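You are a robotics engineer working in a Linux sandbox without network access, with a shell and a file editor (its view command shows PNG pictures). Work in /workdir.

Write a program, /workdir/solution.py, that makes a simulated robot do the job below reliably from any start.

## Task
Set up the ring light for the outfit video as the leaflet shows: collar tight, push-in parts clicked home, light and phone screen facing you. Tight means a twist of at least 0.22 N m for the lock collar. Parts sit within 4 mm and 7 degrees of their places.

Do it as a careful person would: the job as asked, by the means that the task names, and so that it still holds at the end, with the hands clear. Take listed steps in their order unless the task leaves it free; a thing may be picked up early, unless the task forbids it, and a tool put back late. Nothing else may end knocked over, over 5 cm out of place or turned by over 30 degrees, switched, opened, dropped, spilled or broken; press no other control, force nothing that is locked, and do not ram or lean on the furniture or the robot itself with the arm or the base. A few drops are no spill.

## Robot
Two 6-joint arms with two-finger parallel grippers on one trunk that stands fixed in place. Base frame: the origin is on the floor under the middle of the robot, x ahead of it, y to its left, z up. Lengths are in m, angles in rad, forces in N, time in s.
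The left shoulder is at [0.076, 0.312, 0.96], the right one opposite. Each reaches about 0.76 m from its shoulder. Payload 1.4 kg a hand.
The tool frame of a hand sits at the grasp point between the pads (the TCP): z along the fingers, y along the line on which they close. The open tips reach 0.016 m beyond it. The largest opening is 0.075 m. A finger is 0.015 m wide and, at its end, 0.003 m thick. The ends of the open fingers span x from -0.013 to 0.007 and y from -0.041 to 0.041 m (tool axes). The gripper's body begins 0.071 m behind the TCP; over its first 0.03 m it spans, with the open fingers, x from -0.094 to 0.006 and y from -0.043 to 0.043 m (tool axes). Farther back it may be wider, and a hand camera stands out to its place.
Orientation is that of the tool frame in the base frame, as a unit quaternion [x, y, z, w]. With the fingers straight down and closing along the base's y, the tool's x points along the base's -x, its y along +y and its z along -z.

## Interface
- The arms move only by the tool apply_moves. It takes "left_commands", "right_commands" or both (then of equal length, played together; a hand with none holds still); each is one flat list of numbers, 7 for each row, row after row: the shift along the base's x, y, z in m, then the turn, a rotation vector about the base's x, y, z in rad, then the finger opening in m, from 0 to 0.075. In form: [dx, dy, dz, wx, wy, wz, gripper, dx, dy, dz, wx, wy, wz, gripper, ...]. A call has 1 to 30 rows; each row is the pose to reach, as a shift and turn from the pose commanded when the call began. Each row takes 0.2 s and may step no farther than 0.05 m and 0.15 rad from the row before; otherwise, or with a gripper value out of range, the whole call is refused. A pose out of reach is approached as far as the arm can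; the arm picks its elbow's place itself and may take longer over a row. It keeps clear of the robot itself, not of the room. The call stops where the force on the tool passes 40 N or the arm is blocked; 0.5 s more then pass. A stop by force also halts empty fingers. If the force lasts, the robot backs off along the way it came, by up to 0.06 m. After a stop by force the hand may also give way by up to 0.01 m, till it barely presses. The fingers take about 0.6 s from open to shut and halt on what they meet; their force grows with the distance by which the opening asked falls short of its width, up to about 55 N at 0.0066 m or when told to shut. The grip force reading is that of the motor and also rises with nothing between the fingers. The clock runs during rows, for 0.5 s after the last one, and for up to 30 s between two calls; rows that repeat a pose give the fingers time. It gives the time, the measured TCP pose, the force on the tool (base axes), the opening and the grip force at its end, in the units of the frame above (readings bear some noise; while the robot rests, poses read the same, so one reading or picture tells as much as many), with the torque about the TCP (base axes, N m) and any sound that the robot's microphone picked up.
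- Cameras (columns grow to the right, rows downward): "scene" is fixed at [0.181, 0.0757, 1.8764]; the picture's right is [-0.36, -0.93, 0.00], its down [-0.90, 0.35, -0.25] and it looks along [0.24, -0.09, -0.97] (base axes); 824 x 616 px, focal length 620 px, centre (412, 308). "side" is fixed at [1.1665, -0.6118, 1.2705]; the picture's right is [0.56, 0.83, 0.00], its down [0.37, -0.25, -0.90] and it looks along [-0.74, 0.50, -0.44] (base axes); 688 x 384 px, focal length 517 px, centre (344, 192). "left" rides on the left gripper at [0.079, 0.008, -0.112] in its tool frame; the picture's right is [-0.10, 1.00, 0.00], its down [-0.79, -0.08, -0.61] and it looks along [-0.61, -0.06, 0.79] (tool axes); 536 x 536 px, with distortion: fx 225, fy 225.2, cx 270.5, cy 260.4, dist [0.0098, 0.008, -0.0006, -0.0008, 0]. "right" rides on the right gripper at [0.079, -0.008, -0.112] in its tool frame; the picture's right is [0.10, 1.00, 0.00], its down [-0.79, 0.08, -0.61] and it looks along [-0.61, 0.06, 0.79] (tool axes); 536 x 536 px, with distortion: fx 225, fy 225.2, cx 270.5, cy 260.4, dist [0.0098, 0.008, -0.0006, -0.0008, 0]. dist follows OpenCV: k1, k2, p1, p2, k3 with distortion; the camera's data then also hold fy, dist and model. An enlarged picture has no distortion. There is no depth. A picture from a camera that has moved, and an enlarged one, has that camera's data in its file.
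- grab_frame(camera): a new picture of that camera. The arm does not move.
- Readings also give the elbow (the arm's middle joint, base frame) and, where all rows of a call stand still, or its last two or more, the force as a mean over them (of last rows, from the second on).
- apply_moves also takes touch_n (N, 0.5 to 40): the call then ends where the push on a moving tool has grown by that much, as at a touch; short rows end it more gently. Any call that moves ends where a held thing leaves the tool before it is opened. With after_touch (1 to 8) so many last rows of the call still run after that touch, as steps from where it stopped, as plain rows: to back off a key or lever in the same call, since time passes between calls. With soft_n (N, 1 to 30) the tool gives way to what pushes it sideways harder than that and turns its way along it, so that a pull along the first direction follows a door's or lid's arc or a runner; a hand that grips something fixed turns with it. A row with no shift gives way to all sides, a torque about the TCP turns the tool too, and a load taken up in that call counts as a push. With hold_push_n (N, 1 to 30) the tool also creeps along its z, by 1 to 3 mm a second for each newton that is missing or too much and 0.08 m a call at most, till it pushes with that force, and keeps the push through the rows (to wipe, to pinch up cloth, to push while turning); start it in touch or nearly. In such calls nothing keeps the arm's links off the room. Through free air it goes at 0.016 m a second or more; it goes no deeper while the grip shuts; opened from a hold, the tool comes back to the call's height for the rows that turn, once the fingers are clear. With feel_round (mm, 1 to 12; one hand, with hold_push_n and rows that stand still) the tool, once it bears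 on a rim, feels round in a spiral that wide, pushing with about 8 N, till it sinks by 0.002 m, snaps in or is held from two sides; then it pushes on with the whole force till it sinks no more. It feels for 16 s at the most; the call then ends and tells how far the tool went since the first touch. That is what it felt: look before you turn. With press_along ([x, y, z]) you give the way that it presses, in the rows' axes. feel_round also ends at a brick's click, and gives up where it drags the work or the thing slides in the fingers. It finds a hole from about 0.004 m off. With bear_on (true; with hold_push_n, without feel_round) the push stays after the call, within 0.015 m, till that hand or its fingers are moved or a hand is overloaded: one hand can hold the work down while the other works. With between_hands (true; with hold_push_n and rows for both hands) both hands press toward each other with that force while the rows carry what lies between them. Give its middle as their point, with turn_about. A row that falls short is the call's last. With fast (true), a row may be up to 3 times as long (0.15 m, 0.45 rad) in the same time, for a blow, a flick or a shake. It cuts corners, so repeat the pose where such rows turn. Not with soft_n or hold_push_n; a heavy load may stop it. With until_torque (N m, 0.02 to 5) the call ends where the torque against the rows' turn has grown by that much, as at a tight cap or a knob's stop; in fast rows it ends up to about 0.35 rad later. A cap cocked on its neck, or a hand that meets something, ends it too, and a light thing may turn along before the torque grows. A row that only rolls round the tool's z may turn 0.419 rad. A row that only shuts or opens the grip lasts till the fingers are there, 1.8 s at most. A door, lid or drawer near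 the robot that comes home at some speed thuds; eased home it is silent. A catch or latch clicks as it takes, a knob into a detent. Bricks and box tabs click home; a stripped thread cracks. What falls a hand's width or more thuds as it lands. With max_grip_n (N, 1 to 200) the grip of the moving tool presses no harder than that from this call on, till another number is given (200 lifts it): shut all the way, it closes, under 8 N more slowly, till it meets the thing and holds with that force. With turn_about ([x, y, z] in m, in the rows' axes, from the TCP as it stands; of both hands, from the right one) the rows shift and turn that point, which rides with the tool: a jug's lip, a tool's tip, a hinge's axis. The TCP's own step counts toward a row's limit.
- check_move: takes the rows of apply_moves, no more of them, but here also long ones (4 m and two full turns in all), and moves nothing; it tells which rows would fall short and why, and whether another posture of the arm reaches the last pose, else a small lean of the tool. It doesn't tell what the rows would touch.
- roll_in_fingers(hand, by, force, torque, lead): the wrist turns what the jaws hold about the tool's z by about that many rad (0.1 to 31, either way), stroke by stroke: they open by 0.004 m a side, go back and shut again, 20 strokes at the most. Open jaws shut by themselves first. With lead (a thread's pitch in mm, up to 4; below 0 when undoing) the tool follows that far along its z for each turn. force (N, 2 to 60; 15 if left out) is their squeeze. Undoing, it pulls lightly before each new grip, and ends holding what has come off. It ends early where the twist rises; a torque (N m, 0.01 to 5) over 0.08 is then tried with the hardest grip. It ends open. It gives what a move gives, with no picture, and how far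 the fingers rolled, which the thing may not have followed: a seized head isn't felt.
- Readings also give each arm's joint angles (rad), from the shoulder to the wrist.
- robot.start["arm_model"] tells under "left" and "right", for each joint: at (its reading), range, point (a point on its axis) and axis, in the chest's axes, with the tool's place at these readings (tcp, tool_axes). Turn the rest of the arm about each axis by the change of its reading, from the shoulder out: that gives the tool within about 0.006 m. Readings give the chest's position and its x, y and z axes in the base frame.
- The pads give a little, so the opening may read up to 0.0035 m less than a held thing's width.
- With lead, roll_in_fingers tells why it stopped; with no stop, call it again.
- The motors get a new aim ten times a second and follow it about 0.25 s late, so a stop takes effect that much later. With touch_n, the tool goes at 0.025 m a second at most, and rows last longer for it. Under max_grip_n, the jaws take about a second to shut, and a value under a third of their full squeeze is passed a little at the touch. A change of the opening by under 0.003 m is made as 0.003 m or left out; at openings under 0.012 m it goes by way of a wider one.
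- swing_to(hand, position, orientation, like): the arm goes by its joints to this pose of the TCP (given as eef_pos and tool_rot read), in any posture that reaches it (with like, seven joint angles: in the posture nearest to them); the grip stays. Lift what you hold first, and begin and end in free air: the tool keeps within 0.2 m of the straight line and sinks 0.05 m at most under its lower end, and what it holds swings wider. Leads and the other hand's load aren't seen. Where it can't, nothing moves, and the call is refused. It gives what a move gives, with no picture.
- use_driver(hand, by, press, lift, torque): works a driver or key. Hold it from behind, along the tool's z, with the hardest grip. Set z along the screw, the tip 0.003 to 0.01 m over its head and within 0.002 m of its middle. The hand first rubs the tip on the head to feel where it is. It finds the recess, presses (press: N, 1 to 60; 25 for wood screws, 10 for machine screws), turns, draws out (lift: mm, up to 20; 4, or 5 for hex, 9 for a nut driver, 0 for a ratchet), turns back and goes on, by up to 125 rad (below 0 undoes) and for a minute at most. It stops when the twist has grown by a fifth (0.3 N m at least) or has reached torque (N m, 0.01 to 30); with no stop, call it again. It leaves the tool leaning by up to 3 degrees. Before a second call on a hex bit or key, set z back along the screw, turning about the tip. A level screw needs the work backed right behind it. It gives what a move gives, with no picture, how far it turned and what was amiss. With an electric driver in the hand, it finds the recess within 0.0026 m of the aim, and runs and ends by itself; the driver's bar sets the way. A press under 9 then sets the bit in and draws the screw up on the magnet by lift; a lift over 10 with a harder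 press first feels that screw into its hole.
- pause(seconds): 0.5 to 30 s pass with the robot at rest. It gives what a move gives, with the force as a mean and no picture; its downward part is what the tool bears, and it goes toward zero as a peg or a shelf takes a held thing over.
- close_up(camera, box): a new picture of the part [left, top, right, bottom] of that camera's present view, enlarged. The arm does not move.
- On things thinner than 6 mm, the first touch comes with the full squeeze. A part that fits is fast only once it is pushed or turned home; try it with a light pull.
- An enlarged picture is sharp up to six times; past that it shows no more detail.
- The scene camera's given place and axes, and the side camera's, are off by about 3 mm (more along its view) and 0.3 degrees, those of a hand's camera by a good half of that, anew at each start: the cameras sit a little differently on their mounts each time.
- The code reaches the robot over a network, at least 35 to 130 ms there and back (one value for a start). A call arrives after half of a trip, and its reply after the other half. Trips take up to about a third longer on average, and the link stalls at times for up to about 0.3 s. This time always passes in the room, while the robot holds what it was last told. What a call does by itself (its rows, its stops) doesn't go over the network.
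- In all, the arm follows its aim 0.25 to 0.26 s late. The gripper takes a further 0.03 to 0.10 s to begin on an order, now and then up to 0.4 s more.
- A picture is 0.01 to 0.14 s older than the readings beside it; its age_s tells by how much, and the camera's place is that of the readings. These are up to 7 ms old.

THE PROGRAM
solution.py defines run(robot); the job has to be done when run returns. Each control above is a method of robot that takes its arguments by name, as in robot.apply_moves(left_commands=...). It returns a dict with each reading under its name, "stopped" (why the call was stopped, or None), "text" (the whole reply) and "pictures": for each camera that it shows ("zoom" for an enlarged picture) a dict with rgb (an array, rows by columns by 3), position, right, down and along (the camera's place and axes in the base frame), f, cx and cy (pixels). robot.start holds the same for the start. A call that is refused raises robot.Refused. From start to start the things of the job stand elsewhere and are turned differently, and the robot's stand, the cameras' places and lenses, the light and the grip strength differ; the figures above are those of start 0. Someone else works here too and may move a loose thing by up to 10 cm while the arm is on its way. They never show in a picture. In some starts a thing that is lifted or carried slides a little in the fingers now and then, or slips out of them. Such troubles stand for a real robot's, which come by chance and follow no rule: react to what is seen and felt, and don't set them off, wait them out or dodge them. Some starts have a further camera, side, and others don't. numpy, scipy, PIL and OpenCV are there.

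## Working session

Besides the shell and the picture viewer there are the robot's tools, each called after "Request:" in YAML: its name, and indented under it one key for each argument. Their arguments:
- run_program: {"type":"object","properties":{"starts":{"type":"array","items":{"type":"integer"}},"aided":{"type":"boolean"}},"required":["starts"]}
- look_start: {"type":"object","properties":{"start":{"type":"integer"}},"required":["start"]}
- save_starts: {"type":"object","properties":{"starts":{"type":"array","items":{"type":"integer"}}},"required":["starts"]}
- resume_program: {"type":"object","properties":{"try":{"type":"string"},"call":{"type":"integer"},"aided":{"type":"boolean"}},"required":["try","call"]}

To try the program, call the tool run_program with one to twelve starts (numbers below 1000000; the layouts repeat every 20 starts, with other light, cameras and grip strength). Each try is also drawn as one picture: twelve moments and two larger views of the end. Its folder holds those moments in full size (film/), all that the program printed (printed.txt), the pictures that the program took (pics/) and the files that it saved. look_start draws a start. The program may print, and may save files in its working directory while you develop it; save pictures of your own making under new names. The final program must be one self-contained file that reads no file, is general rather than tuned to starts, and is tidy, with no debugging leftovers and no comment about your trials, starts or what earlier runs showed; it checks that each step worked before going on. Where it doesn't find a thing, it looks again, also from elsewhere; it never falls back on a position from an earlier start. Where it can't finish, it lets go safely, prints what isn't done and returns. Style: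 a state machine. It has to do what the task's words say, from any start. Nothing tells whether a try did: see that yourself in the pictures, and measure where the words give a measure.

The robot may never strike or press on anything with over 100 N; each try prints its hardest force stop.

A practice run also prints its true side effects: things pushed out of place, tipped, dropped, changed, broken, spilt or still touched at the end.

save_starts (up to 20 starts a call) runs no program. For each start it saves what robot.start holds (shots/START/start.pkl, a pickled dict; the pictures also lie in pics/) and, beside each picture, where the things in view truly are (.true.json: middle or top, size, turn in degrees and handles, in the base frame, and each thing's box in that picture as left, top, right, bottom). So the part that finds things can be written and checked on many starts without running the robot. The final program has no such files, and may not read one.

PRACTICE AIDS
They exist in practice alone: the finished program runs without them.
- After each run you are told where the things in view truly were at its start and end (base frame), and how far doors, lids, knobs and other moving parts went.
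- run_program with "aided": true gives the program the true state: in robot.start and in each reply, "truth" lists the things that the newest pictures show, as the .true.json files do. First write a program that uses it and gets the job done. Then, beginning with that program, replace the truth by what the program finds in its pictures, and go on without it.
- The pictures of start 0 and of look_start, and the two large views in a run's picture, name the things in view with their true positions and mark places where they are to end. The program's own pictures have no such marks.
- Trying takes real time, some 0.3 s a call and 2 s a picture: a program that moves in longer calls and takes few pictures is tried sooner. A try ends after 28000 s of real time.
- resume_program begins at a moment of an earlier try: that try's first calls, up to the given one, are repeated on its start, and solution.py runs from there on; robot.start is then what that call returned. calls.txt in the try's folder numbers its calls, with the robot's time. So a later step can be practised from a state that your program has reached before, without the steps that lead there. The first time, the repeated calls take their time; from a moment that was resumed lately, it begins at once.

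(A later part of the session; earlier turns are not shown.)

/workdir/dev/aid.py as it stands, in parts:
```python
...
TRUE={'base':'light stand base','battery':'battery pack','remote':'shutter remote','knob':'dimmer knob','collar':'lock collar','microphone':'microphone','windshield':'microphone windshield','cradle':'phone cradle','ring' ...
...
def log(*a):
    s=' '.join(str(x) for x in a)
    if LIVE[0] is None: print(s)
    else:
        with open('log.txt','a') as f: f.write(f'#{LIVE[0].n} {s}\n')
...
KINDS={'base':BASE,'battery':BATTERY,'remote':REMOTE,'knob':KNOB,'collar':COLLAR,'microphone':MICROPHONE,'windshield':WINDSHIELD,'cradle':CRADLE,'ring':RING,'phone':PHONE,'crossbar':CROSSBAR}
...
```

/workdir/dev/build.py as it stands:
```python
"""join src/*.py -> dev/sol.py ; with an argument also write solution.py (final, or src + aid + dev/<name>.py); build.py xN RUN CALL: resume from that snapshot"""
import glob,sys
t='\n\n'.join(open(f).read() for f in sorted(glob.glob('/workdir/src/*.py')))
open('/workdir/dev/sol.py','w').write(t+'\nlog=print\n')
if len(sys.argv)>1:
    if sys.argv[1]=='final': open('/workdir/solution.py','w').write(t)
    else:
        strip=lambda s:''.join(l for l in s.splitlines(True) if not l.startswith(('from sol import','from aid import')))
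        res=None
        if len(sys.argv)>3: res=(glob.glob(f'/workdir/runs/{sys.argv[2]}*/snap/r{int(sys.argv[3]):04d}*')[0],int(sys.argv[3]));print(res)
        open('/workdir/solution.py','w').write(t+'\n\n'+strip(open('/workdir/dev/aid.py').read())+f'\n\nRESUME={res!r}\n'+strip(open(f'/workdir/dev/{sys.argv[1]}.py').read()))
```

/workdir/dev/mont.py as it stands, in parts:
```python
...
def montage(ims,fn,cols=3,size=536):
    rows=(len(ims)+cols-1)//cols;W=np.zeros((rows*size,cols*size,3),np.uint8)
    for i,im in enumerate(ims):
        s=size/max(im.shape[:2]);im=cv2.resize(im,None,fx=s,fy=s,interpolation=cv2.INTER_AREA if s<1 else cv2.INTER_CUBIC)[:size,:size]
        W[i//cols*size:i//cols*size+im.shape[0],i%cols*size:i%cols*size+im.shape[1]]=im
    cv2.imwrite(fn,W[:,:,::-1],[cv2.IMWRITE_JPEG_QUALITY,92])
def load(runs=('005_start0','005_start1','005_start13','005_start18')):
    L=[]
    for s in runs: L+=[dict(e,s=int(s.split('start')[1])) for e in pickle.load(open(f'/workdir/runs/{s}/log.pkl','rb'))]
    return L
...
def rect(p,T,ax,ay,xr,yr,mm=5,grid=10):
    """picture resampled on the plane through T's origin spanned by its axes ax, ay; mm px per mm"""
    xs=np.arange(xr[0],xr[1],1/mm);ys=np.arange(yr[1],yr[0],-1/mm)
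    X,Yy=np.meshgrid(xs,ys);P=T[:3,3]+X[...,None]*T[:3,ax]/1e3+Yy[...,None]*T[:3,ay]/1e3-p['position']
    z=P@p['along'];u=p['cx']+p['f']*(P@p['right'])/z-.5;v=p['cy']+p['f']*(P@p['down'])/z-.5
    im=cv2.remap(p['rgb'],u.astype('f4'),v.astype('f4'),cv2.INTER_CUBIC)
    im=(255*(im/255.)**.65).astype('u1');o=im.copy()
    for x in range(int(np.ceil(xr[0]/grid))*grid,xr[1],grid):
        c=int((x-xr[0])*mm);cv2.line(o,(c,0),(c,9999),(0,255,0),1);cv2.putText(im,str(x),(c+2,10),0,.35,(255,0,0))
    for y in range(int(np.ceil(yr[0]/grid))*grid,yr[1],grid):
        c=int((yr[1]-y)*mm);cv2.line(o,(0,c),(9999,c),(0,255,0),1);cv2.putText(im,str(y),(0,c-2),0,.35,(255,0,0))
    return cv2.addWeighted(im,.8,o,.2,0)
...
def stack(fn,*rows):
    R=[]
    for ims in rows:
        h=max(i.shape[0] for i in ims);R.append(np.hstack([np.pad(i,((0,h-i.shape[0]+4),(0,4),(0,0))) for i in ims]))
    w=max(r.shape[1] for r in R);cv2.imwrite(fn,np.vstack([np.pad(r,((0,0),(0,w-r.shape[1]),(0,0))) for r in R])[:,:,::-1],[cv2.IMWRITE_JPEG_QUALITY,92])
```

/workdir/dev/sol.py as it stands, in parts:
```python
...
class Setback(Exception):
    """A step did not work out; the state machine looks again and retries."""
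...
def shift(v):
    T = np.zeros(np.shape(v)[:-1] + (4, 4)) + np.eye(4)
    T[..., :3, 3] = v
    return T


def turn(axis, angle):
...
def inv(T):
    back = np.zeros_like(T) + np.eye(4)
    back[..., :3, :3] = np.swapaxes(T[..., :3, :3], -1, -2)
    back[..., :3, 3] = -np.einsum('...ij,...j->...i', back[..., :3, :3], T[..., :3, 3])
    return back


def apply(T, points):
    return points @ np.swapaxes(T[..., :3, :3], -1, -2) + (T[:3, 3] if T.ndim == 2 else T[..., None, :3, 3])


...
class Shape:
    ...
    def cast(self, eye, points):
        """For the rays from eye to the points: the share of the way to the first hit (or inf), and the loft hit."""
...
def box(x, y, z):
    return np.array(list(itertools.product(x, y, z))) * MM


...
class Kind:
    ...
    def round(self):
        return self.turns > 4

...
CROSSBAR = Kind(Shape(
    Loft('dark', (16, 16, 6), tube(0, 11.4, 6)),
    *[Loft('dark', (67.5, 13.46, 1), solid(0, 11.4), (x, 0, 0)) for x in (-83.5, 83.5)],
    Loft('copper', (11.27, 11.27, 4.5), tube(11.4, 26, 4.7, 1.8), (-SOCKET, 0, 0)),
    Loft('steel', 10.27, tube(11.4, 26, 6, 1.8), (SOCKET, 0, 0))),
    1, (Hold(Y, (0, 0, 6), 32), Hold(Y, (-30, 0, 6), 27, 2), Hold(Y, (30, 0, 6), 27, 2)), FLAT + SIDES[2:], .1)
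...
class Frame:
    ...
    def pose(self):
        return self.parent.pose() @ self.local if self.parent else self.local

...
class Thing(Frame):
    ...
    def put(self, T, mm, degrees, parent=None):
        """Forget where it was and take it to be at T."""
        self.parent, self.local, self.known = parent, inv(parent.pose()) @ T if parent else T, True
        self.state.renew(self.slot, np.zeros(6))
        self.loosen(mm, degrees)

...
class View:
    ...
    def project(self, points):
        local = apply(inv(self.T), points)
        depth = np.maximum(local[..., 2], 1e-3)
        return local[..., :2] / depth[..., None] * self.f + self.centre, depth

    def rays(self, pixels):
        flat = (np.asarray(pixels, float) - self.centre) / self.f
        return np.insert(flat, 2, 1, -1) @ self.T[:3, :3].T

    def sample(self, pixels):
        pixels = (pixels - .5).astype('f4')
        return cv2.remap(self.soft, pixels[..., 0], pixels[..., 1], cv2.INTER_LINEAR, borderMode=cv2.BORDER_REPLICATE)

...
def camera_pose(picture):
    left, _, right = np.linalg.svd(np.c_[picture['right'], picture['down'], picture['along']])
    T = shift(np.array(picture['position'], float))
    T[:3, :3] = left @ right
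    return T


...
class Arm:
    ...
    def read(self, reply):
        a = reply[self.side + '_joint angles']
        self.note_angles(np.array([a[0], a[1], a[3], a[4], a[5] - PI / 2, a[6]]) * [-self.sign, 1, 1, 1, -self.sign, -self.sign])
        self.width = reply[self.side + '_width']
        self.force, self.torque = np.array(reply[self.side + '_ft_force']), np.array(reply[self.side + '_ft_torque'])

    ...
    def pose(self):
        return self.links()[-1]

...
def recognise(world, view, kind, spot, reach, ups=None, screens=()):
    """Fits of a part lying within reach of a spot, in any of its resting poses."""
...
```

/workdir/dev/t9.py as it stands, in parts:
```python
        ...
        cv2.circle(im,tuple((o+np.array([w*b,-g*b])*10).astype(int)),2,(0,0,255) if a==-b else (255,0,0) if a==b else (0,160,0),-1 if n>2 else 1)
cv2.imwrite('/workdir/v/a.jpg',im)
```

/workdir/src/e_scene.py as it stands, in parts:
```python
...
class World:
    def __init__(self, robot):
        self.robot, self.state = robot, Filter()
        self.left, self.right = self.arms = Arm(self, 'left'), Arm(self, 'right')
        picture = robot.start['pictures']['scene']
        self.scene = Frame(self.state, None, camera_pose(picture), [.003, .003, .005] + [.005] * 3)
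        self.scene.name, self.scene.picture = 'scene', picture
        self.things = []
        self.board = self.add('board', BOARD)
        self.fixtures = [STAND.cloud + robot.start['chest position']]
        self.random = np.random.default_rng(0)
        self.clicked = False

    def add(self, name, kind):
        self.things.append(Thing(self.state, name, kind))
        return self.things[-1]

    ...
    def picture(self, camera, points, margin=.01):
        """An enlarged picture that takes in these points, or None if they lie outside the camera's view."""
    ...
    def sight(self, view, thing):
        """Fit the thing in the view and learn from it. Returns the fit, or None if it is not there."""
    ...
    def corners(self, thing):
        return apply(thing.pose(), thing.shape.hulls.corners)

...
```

```bash
cd /workdir/dev; cat mont.py | head -40; python - <<'E'
import pickle,cv2,glob,numpy as np
from mont import montage
ims=[]
for n in range(20,40):
    d=pickle.load(open(glob.glob(f'/workdir/runs/02[56]_start{n}/tiles.pkl')[0],'rb'))
    im=cv2.imdecode(d['pics'][0]['rgb'],1).copy();cv2.putText(im,str(n),(5,40),0,1.5,(255,255,0),3);ims.append(im)
    p=d['pics'][0];print(n,np.round(p['position'],2),np.round(p['along'],2),round(p['f']),im.shape,d['pics'][5]['rgb'].shape,d['pics'][5]['f'],list(d['start']['pictures']))
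montage(ims,'/workdir/v/a.jpg',5,400)
E
```

```text
import sys,pickle,numpy as np,cv2
def montage(ims,fn,cols=3,size=536):
    rows=(len(ims)+cols-1)//cols;W=np.zeros((rows*size,cols*size,3),np.uint8)
    for i,im in enumerate(ims):
        s=size/max(im.shape[:2]);im=cv2.resize(im,None,fx=s,fy=s,interpolation=cv2.INTER_AREA if s<1 else cv2.INTER_CUBIC)[:size,:size]
        W[i//cols*size:i//cols*size+im.shape[0],i%cols*size:i%cols*size+im.shape[1]]=im
    cv2.imwrite(fn,W[:,:,::-1],[cv2.IMWRITE_JPEG_QUALITY,92])
def load(runs=('005_start0','005_start1','005_start13','005_start18')):
    L=[]
    for s in runs: L+=[dict(e,s=int(s.split('start')[1])) for e in pickle.load(open(f'/workdir/runs/{s}/log.pkl','rb'))]
    return L
def sq(im):
    h,w=im.shape[:2];m=min(h,w);return im[(h-m)//2:(h+m)//2,(w-m)//2:(w+m)//2]
import json
from kin import *
def truth(s,name,k=0):
    t=json.load(open(f'/workdir/shots/{s}/pics/000_scene.true.json'))['things']
    return [o for o in t if o['name']==name][k]
def rect(p,T,ax,ay,xr,yr,mm=5,grid=10):
    """picture resampled on the plane through T's origin spanned by its axes ax, ay; mm px per mm"""
    xs=np.arange(xr[0],xr[1],1/mm);ys=np.arange(yr[1],yr[0],-1/mm)
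    X,Yy=np.meshgrid(xs,ys);P=T[:3,3]+X[...,None]*T[:3,ax]/1e3+Yy[...,None]*T[:3,ay]/1e3-p['position']
    z=P@p['along'];u=p['cx']+p['f']*(P@p['right'])/z-.5;v=p['cy']+p['f']*(P@p['down'])/z-.5
    im=cv2.remap(p['rgb'],u.astype('f4'),v.astype('f4'),cv2.INTER_CUBIC)
    im=(255*(im/255.)**.65).astype('u1');o=im.copy()
    for x in range(int(np.ceil(xr[0]/grid))*grid,xr[1],grid):
        c=int((x-xr[0])*mm);cv2.line(o,(c,0),(c,9999),(0,255,0),1);cv2.putText(im,str(x),(c+2,10),0,.35,(255,0,0))
    for y in range(int(np.ceil(yr[0]/grid))*grid,yr[1],grid):
        c=int((yr[1]-y)*mm);cv2.line(o,(0,c),(9999,c),(0,255,0),1);cv2.putText(im,str(y),(0,c-2),0,.35,(255,0,0))
    return cv2.addWeighted(im,.8,o,.2,0)
def save(fn,*ims):
    h=max(i.shape[0] for i in ims);cv2.imwrite(fn,np.hstack([np.pad(i,((0,h-i.shape[0]),(0,4),(0,0))) for i in ims])[:,:,::-1],[cv2.IMWRITE_JPEG_QUALITY,92])
def stack(fn,*rows):
    R=[]
    for ims in rows:
        h=max(i.shape[0] for i in ims);R.append(np.hstack([np.pad(i,((0,h-i.shape[0]+4),(0,4),(0,0))) for i in ims]))
    w=max(r.shape[1] for r in R);cv2.imwrite(fn,np.vstack([np.pad(r,((0,0),(0,w-r.shape[1]),(0,0))) for r in R])[:,:,::-1],[cv2.IMWRITE_JPEG_QUALITY,92])
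20 [0.68 0.27 2.13] [-0.22 -0.21 -0.95] 741 (616, 824, 3) (683732,) 2220.1 ['scene', 'right', 'left', 'side']
21 [ 0.13 -0.48  2.13] [ 0.22  0.27 -0.94] 846 (616, 824, 3) (819126,) 2535.6 ['scene', 'right', 'left', 'side']
22 [ 0.09 -0.46  2.09] [ 0.24  0.3  -0.92] 753 (616, 824, 3) (827152,) 2255.1 ['scene', 'right', 'left', 'side']
23 [0.65 0.1  2.16] [-0.17 -0.15 -0.97] 823 (616, 824, 3) (736588,) 2466.0 ['scene', 'right', 'left', 'side']
24 [0.68 0.09 1.76] [-0.34 -0.09 -0.94] 622 (616, 824, 3) (609115,) 1862.5 ['scene', 'right', 'left', 'side']
25 [ 0.68 -0.29  1.78] [-0.21  0.11 -0.97] 675 (616, 824, 3) (569159,) 2022.9 ['scene', 'right', 'left', 'side']
26 [ 0.26 -0.29  1.85] [ 0.18  0.17 -0.97] 736 (616, 824, 3) (617344,) 2206.4 ['scene', 'right', 'left', 'side']
27 [0.18 0.36 2.13] [ 0.18 -0.23 -0.96] 846 (616, 824, 3) (769950,) 2535.6 ['scene', 'right', 'left', 'side']
28 [ 0.19 -0.23  1.84] [ 0.22  0.22 -0.95] 641 (616, 824, 3) (671004,) 1921.1 ['scene', 'right', 'left', 'side']
29 [0.62 0.14 1.86] [-0.19 -0.14 -0.97] 669 (616, 824, 3) (735474,) 2005.2 ['scene', 'right', 'left', 'side']
30 [0.56 0.02 1.81] [-0.11 -0.08 -0.99] 632 (616, 824, 3) (688632,) 1893.5 ['scene', 'right', 'left', 'side']
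31 [0.09 0.27 2.16] [ 0.23 -0.2  -0.95] 846 (616, 824, 3) (735797,) 2535.6 ['scene', 'right', 'left', 'side']
32 [ 0.75 -0.03  2.18] [-0.2  -0.05 -0.98] 846 (616, 824, 3) (732200,) 2535.6 ['scene', 'right', 'left', 'side']
33 [0.68 0.16 2.15] [-0.22 -0.1  -0.97] 846 (616, 824, 3) (710465,) 2535.6 ['scene', 'right', 'left', 'side']
34 [0.21 0.25 1.83] [ 0.18 -0.22 -0.96] 620 (616, 824, 3) (661150,) 1859.3 ['scene', 'right', 'left', 'side']
35 [ 0.78 -0.15  1.76] [-0.34  0.09 -0.94] 775 (616, 824, 3) (626662,) 2321.5 ['scene', 'right', 'left', 'side']
36 [0.67 0.09 1.83] [-0.24 -0.06 -0.97] 763 (616, 824, 3) (582865,) 2285.2 ['scene', 'right', 'left', 'side']
37 [0.27 0.09 1.84] [ 0.14 -0.13 -0.98] 655 (616, 824, 3) (687779,) 1961.4 ['scene', 'right', 'left', 'side']
38 [0.21 0.21 1.83] [ 0.22 -0.21 -0.95] 707 (616, 824, 3) (804905,) 2119.3 ['scene', 'right', 'left', 'side']
39 [0.03 0.07 2.14] [ 0.32 -0.09 -0.94] 846 (616, 824, 3) (789058,) 2535.6 ['scene', 'right', 'left', 'side']
```

View /workdir/v/a.jpg

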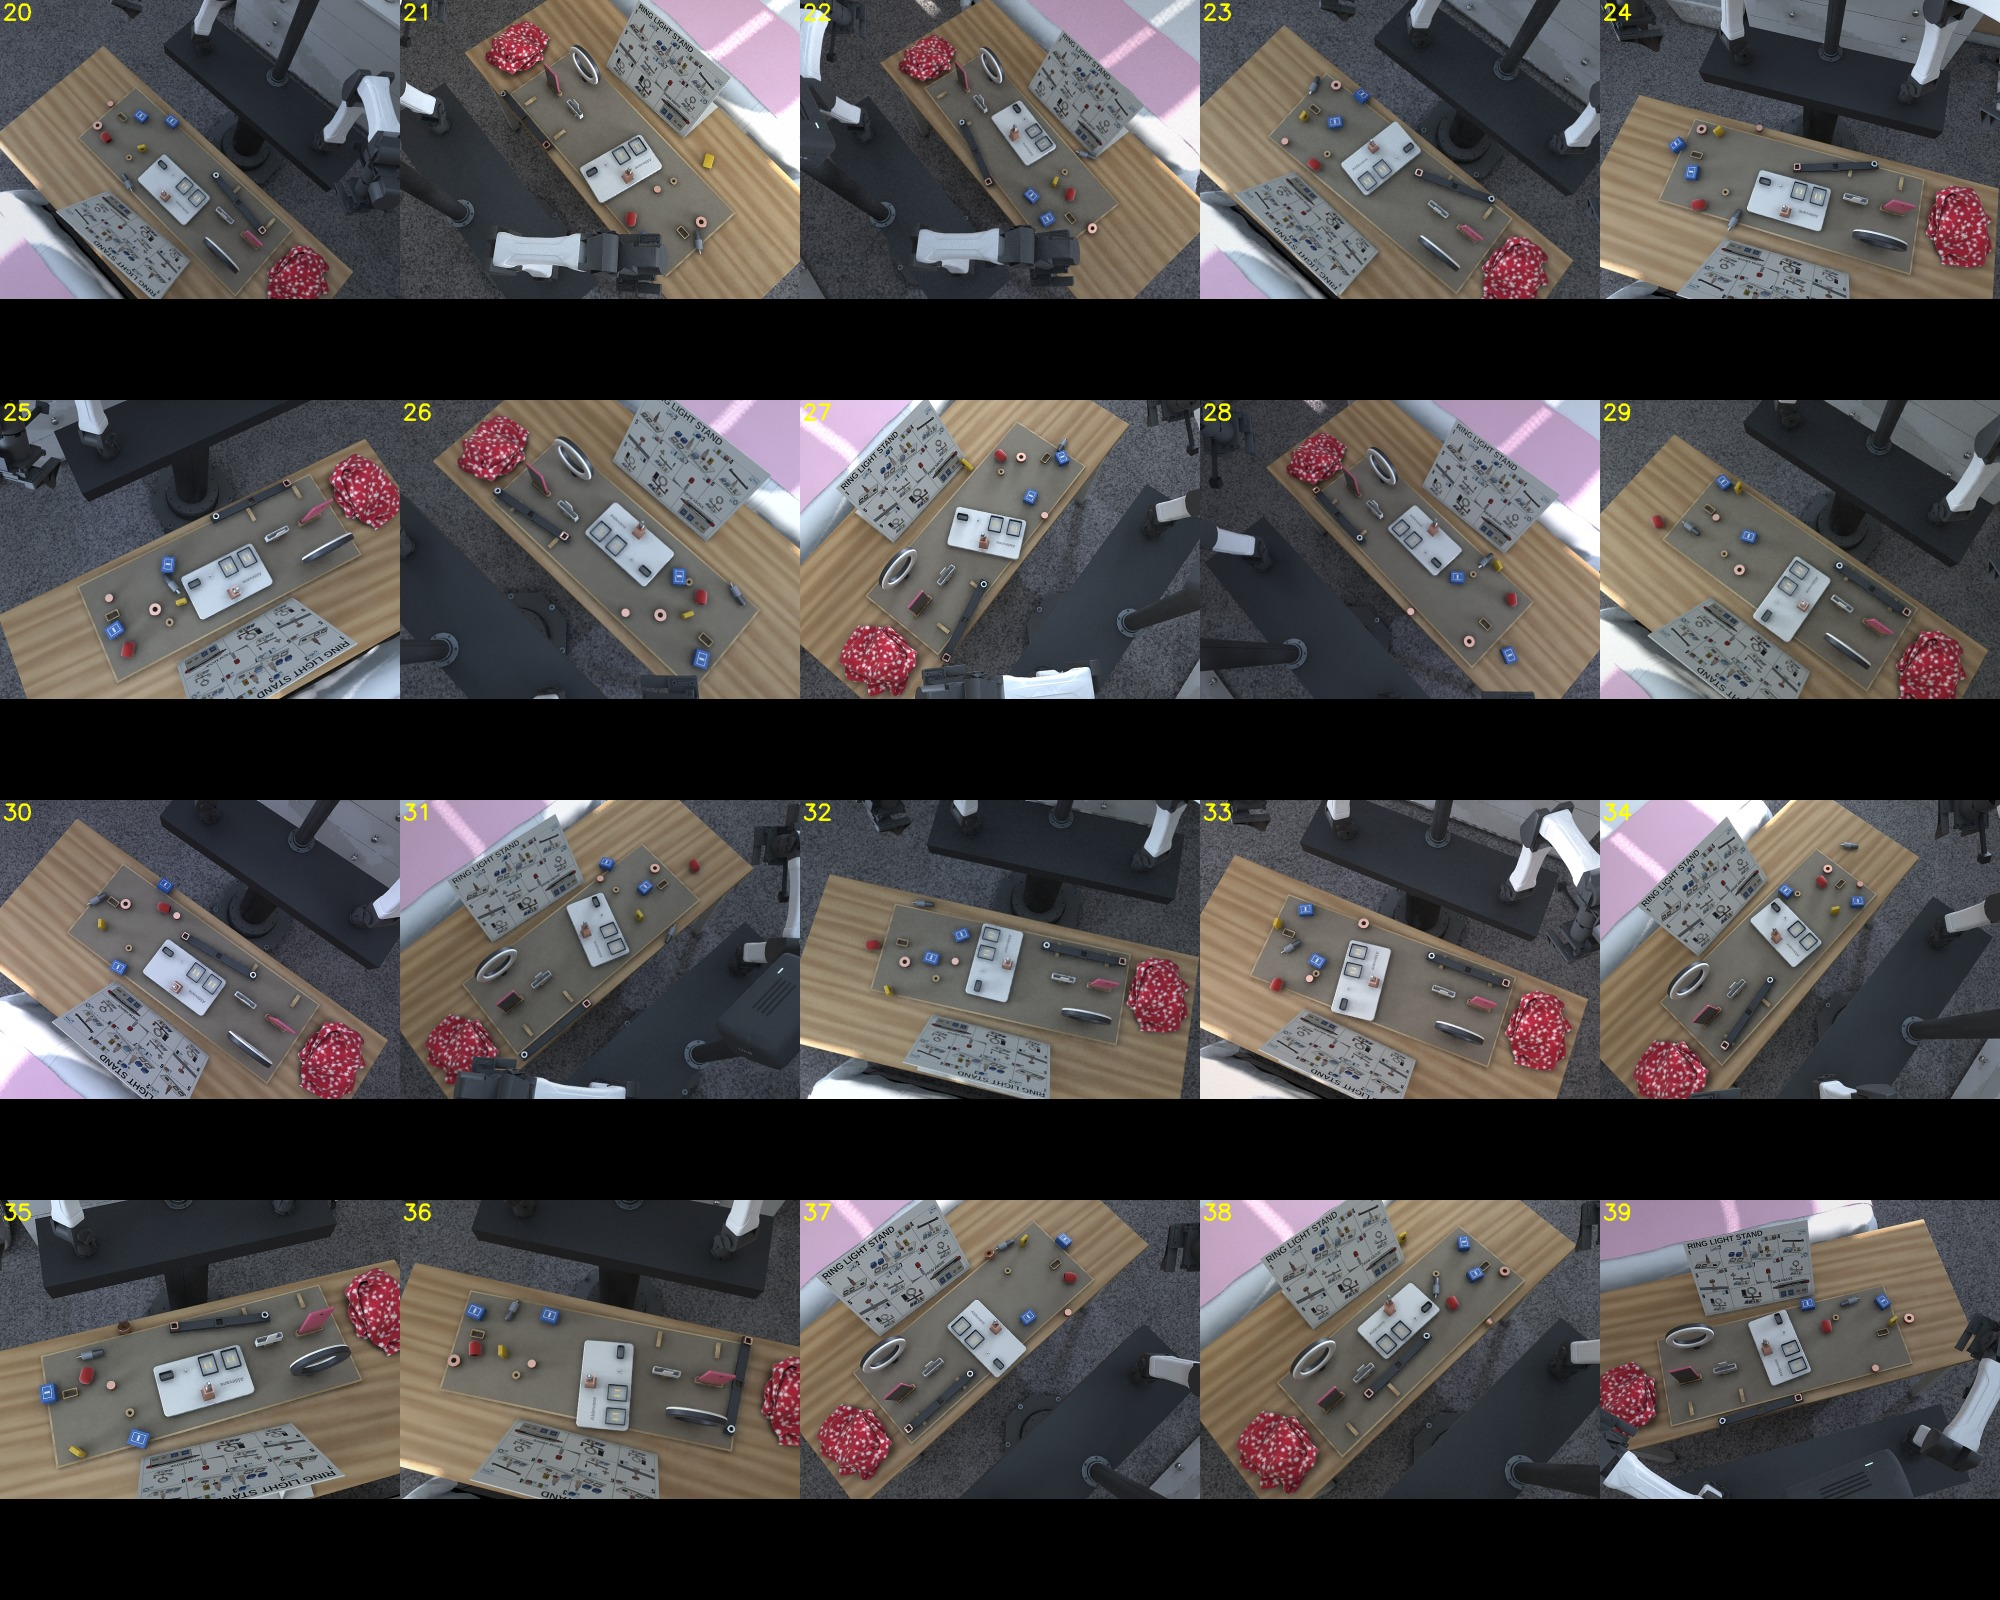

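```bash
cd /workdir/dev; export OMP_NUM_THREADS=1; python build.py; cat > det.py <<'E'
"""offline scene camera from the saved tiles"""
from aid import *
import glob
class Fake:
    def __init__(s,n):
        d=pickle.load(open(glob.glob(f'/workdir/runs/02[56]_start{n}/tiles.pkl')[0],'rb'));s.n=0;s.truth=d['truth']
        P=[dict(p,rgb=cv2.imdecode(p['rgb'],1)) for p in d['pics']];s.whole=W=P[0]
        s.start=d['start'];s.moved=d['moved'];s.big=np.zeros((616*3,824*3,3),'u1');s.shots=0
        s.big[:]=cv2.resize(W['rgb'],None,fx=3,fy=3)
        for p in P[1:]:
            k=3*W['f']/p['f'];M=np.array([[k,0,3*W['cx']-k*p['cx']+(k-1)/2],[0,k,3*W['cy']-k*p['cy']+(k-1)/2]])
            cv2.warpAffine(p['rgb'],M,s.big.shape[1::-1],s.big,cv2.INTER_CUBIC,cv2.BORDER_TRANSPARENT)
    def close_up(s,camera,box):
        if camera!='scene': raise Setback('offline')
        s.shots+=1;W=s.whole;z=824/(box[2]-box[0])
        if z<1.01: return dict(pictures=dict(zoom=W))
        k=z/3;M=np.array([[k,0,-z*box[0]+(k-1)/2],[0,k,-z*box[1]+(k-1)/2]])
        return dict(pictures=dict(zoom=dict(W,rgb=cv2.warpAffine(s.big,M,(824,616),flags=cv2.INTER_CUBIC),f=W['f']*z,cx=(W['cx']-box[0])*z,cy=(W['cy']-box[1])*z)))
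def fake(n):
    r=Fake(n);w=World(r)
    for a in w.arms: a.read(r.moved)
    return w
E
cat > t11.py <<'E'
from det import *
import aid;aid.log=lambda *a:None
S={}
for n in range(20,40):
    w=fake(n);tr=w.robot.truth
    ph=[o for o in tr if o['name']=='phone'][0]
    w.board.put(shift([*ph['centre'][:2],.729])@turn(2,np.radians(ph['yaw']))@shift([.345,.02,0]),[2,2,.5],[.05,.05,.5])
    v=w.picture(w.scene,w.corners(w.board));B=w.board.pose()
    g=np.stack(np.meshgrid(np.arange(-.42,.42,.01),np.arange(-.15,.15,.01),0),-1)[:,:,0]
    felt=np.median(v.sample(v.project(apply(B,g.reshape(-1,3)))[0][None])[0],0)
    def tones(c): 
        l=np.log(c/felt);return np.c_[l[:,0]-l[:,1],l[:,2]-l[:,1],l.mean(1)]
    S.setdefault('felt',[]).append(tones(v.sample(v.project(apply(B,g.reshape(-1,3)))[0][None])[0]))
    g=np.stack(np.meshgrid(np.arange(.46,.55,.003),np.arange(-.15,.15,.01),-.009),-1).reshape(-1,3)
    v=w.picture(w.scene,apply(B,g));S.setdefault('table',[]).append(tones(v.sample(v.project(apply(B,g))[0][None])[0]))
    print(n,felt,np.median(S['table'][-1],0))
    for o in tr:
        m=[k for k,x in TRUE.items() if x==o['name'] and k!='board']
        if o['name']=='leaflet': print(o)
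        if not m: continue
        k=KINDS[m[0]];c=np.array(o['centre']);t=w.add(m[0],k)
        t.put(shift(c)@turn(2,np.radians(o['yaw']))@shift(-k.shape.middle),2,2 if o['tilt']<2 else 8)
        v=w.picture(w.scene,c+box(*[(-1,1)]*3)*k.shape.radius*1e3)
        if o['tilt']>8 and k is not CROSSBAR:
            F=recognise(w,v,k,c,.006,[(1,0,0)] if o['tilt']>60 and k.round else None)
            if not F: continue
            t.put(F[0].T,3,6)
        if not w.sight(v,t): print('  miss',m,o['tilt']);continue
        v.T=w.scene.pose();T=t.pose();uv=v.project(w.corners(t))[0];lo,hi=uv.min(0),uv.max(0)
        px=np.stack(np.meshgrid(*[np.linspace(a,b,50) for a,b in zip(lo,hi)]),-1).reshape(-1,2)
        eye=apply(inv(T),v.T[:3,3]);first,hit=k.shape.cast(eye,apply(inv(T),v.T[:3,3]+v.rays(px)))
        c=tones(v.sample(px[None])[0])
        for i,l in enumerate(k.shape.lofts): S.setdefault(m[0]+' '+l.colour,[]).append(c[hit==i])
pickle.dump(S,open('tones.pkl','wb'))
for k,v in S.items():
    v=np.concatenate(v)
    if len(v): print('%-20s'%k,len(v),*[np.percentile(v[:,i],[10,50,90]) for i in range(3)])
E
time python t11.py; python - <<'E'
import json,glob
for n in range(20):
    for f in glob.glob(f'/workdir/shots/{n}/pics/*.true.json'):
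        t=json.load(open(f))['things'];o=[o for o in t if o['name']=='leaflet']
        if o: print(n,{k:v for k,v in o[0].items() if k not in('name','box')});break
E
```

```text
20 [106.42 106.45 104.87] [ 0.1  -0.14  0.17]
21 [167.67 163.8  154.21] [ 0.09 -0.13  0.12]
  miss ['battery'] 0
  miss ['battery'] 0
22 [140.07 138.41 133.19] [ 0.09 -0.13  0.13]
  miss ['knob'] 30
23 [110.87 110.85 107.48] [ 0.1  -0.13  0.16]
24 [115.9  115.25 111.92] [ 0.1  -0.14  0.17]
25 [144.11 144.47 142.6 ] [ 0.08 -0.12  0.16]
26 [147.15 147.51 144.52] [ 0.08 -0.12  0.16]
27 [133.37 132.02 127.48] [ 0.1  -0.13  0.14]
28 [142.95 140.87 137.87] [ 0.08 -0.11  0.12]
29 [110.46 109.8  103.56] [ 0.11 -0.13  0.13]
30 [120.82 118.03 119.4 ] [ 0.1  -0.13  0.15]
31 [114.53 114.51 111.4 ] [ 0.1  -0.12  0.12]
32 [113.03 113.61 110.62] [ 0.1  -0.13  0.17]
33 [124.73 119.36 113.68] [ 0.1  -0.14  0.21]
34 [120.94 119.36 113.97] [ 0.1  -0.12  0.14]
35 [141.44 140.38 135.09] [ 0.09 -0.14  0.15]
36 [112.96 110.71 104.66] [ 0.1  -0.14  0.21]
37 [120.4  118.67 114.53] [ 0.1  -0.12  0.14]
38 [117.14 114.81 109.25] [ 0.09 -0.12  0.19]
39 [115.68 113.92 110.14] [ 0.1  -0.12  0.16]
felt                 50400 [-0.07 -0.01  0.01] [-0.01  0.    0.1 ] [-0.24  0.    0.45]
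table                18600 [0.08 0.1  0.12] [-0.15 -0.13 -0.11] [0.05 0.15 0.24]
base white           24156 [-0.08 -0.07 -0.06] [0.08 0.09 0.1 ] [0.26 0.52 0.6 ]
base black           1638 [-0.09 -0.08 -0.06] [0.1  0.12 0.13] [-0.64 -0.36 -0.1 ]
base gold            182 [0.02 0.05 0.08] [-0.39 -0.28 -0.15] [0.25 0.46 0.54]
base steel           270 [-0.09 -0.06  0.03] [0.01 0.09 0.11] [-0.2   0.15  0.52]
base copper          878 [0.1  0.17 0.22] [-0.04 -0.01  0.03] [-0.09  0.11  0.37]
remote yellow        26772 [0.08 0.11 0.14] [-0.83 -0.65 -0.45] [-0.37 -0.1   0.25]
remote black         914 [-0.02  0.04  0.1 ] [-0.43 -0.07  0.05] [-0.85 -0.71 -0.42]
crossbar dark        9898 [-0.09 -0.08 -0.04] [0.09 0.13 0.14] [-0.6  -0.38 -0.3 ]
crossbar copper      655 [0.1  0.16 0.25] [-0.05  0.    0.04] [-0.74  0.09  0.5 ]
crossbar steel       528 [-0.11 -0.09 -0.05] [0.07 0.12 0.14] [-0.79  0.18  0.66]
phone pink           13824 [0.31 0.46 0.55] [0.05 0.23 0.27] [-0.25 -0.03  0.17]
phone black          7924 [-0.01  0.01  0.12] [-0.14  0.02  0.05] [-0.67 -0.54 -0.43]
battery blue         53022 [-0.39 -0.34 -0.18] [0.32 0.47 0.51] [-0.42  0.03  0.13]
battery white        5206 [-0.14 -0.11 -0.09] [0.08 0.16 0.23] [0.47 0.59 0.68]
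knob copper          30125 [0.1  0.16 0.25] [-0.11  0.    0.02] [-0.44  0.45  0.58]
collar copper        30379 [0.1  0.16 0.26] [-0.11 -0.    0.02] [-0.56  0.4   0.56]
ring black           11340 [-0.09 -0.06 -0.  ] [0.07 0.13 0.15] [-0.61 -0.38 -0.04]
ring white           7614 [-0.06 -0.02  0.04] [0.03 0.06 0.08] [0.04 0.27 0.69]
cradle white         21489 [-0.09 -0.05 -0.02] [0.04 0.08 0.11] [-0.23  0.1   0.53]
microphone steel     1566 [-0.09 -0.04  0.04] [-0.04  0.07  0.12] [-0.36 -0.    0.59]
microphone grey      19886 [-0.11 -0.09 -0.02] [0.05 0.14 0.16] [-0.5  -0.05  0.26]
windshield red       29347 [0.34 0.71 0.84] [0.05 0.08 0.11] [-0.46 -0.3   0.01]
real	1m10.931s
user	1m10.356s
sys	0m0.279s
```

```bash
cd /workdir/dev; export OMP_NUM_THREADS=1; python - <<'E'
from det import *
from mont import montage
a=Fake(22);b=Fake(38)
montage([a.big,a.whole['rgb'],b.big,b.whole['rgb']],'/workdir/v/a.jpg',2,900)
for r in (a,b): print(np.median(r.big[::3,::3].reshape(-1,3),0),np.median(r.whole['rgb'].reshape(-1,3),0))
E
```

```text
[108. 104.  99.] [92. 88. 81.]
[93. 88. 78.] [98. 91. 81.]
```

View /workdir/v/a.jpg

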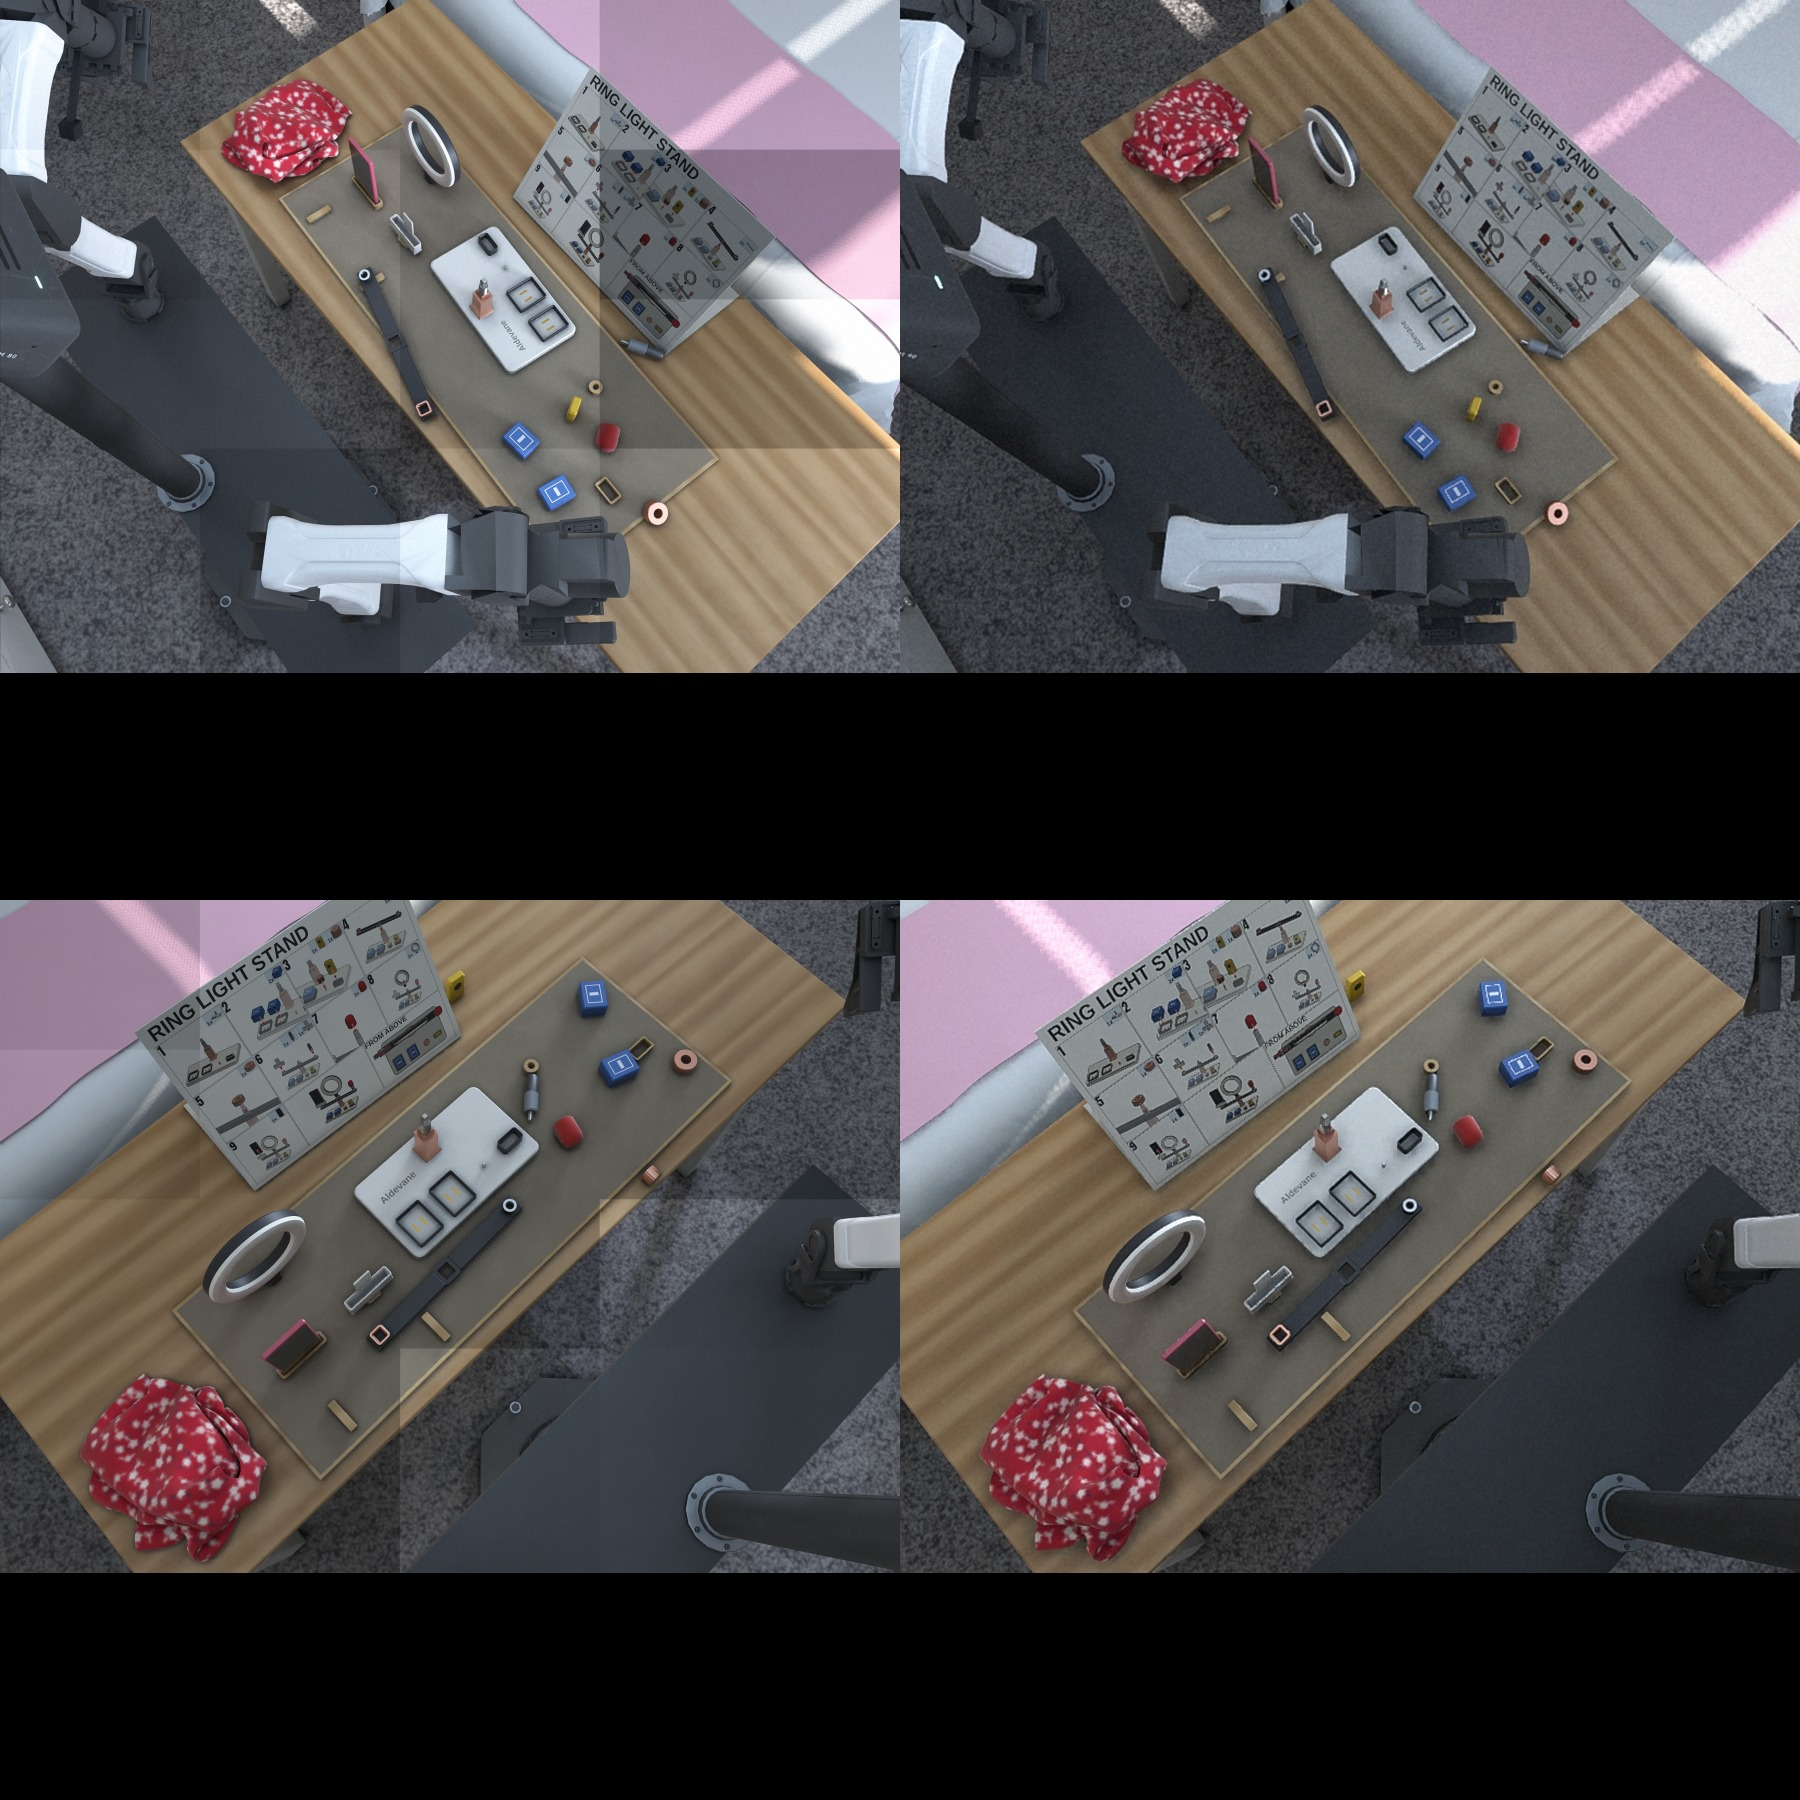

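```bash
cd /workdir/dev; export OMP_NUM_THREADS=1; python - <<'E'
from det import *
for n in (22,38,25):
    d=pickle.load(open(glob.glob(f'/workdir/runs/02[56]_start{n}/tiles.pkl')[0],'rb'));ph=[o for o in d['truth'] if o['name']=='phone'][0]
    B=shift([*ph['centre'][:2],.729])@turn(2,np.radians(ph['yaw']))@shift([.345,.02,0])
    for name,pt in (('felt',(-.17,.12,0)),('felt',(.25,-.13,0)),('wood',(.5,.1,-.009))):
        P=apply(B,np.array(pt));out=[]
        for p in d['pics']:
            l=apply(inv(camera_pose(p)),P);u,v=(l[:2]/l[2]*p['f']+[p['cx'],p['cy']]).astype(int)
            if 5<u<819 and 5<v<611: out.append(cv2.imdecode(p['rgb'],1)[v-3:v+4,u-3:u+4].mean((0,1)).round())
        print(n,name,*out)
E
```

```text
22 felt [91. 89. 85.] [117. 114. 109.] [130. 125. 120.] [113. 111. 105.] [116. 113. 108.]
22 felt [82. 81. 78.] [100.  99.  96.] [115. 114. 110.]
22 wood [124. 105.  84.] [116.  99.  78.] [152. 131. 105.]
38 felt [104. 102.  95.] [97. 94. 88.] [96. 93. 87.]
38 felt [102. 101.  95.] [94. 92. 86.] [94. 92. 86.]
38 wood [151. 133. 110.] [136. 119.  98.] [135. 118.  98.]
25 felt [107. 106. 104.] [120. 120. 117.] [120. 120. 117.]
25 felt [104. 105. 103.] [118. 119. 117.]
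25 wood [144. 129. 109.] [160. 144. 123.]
```

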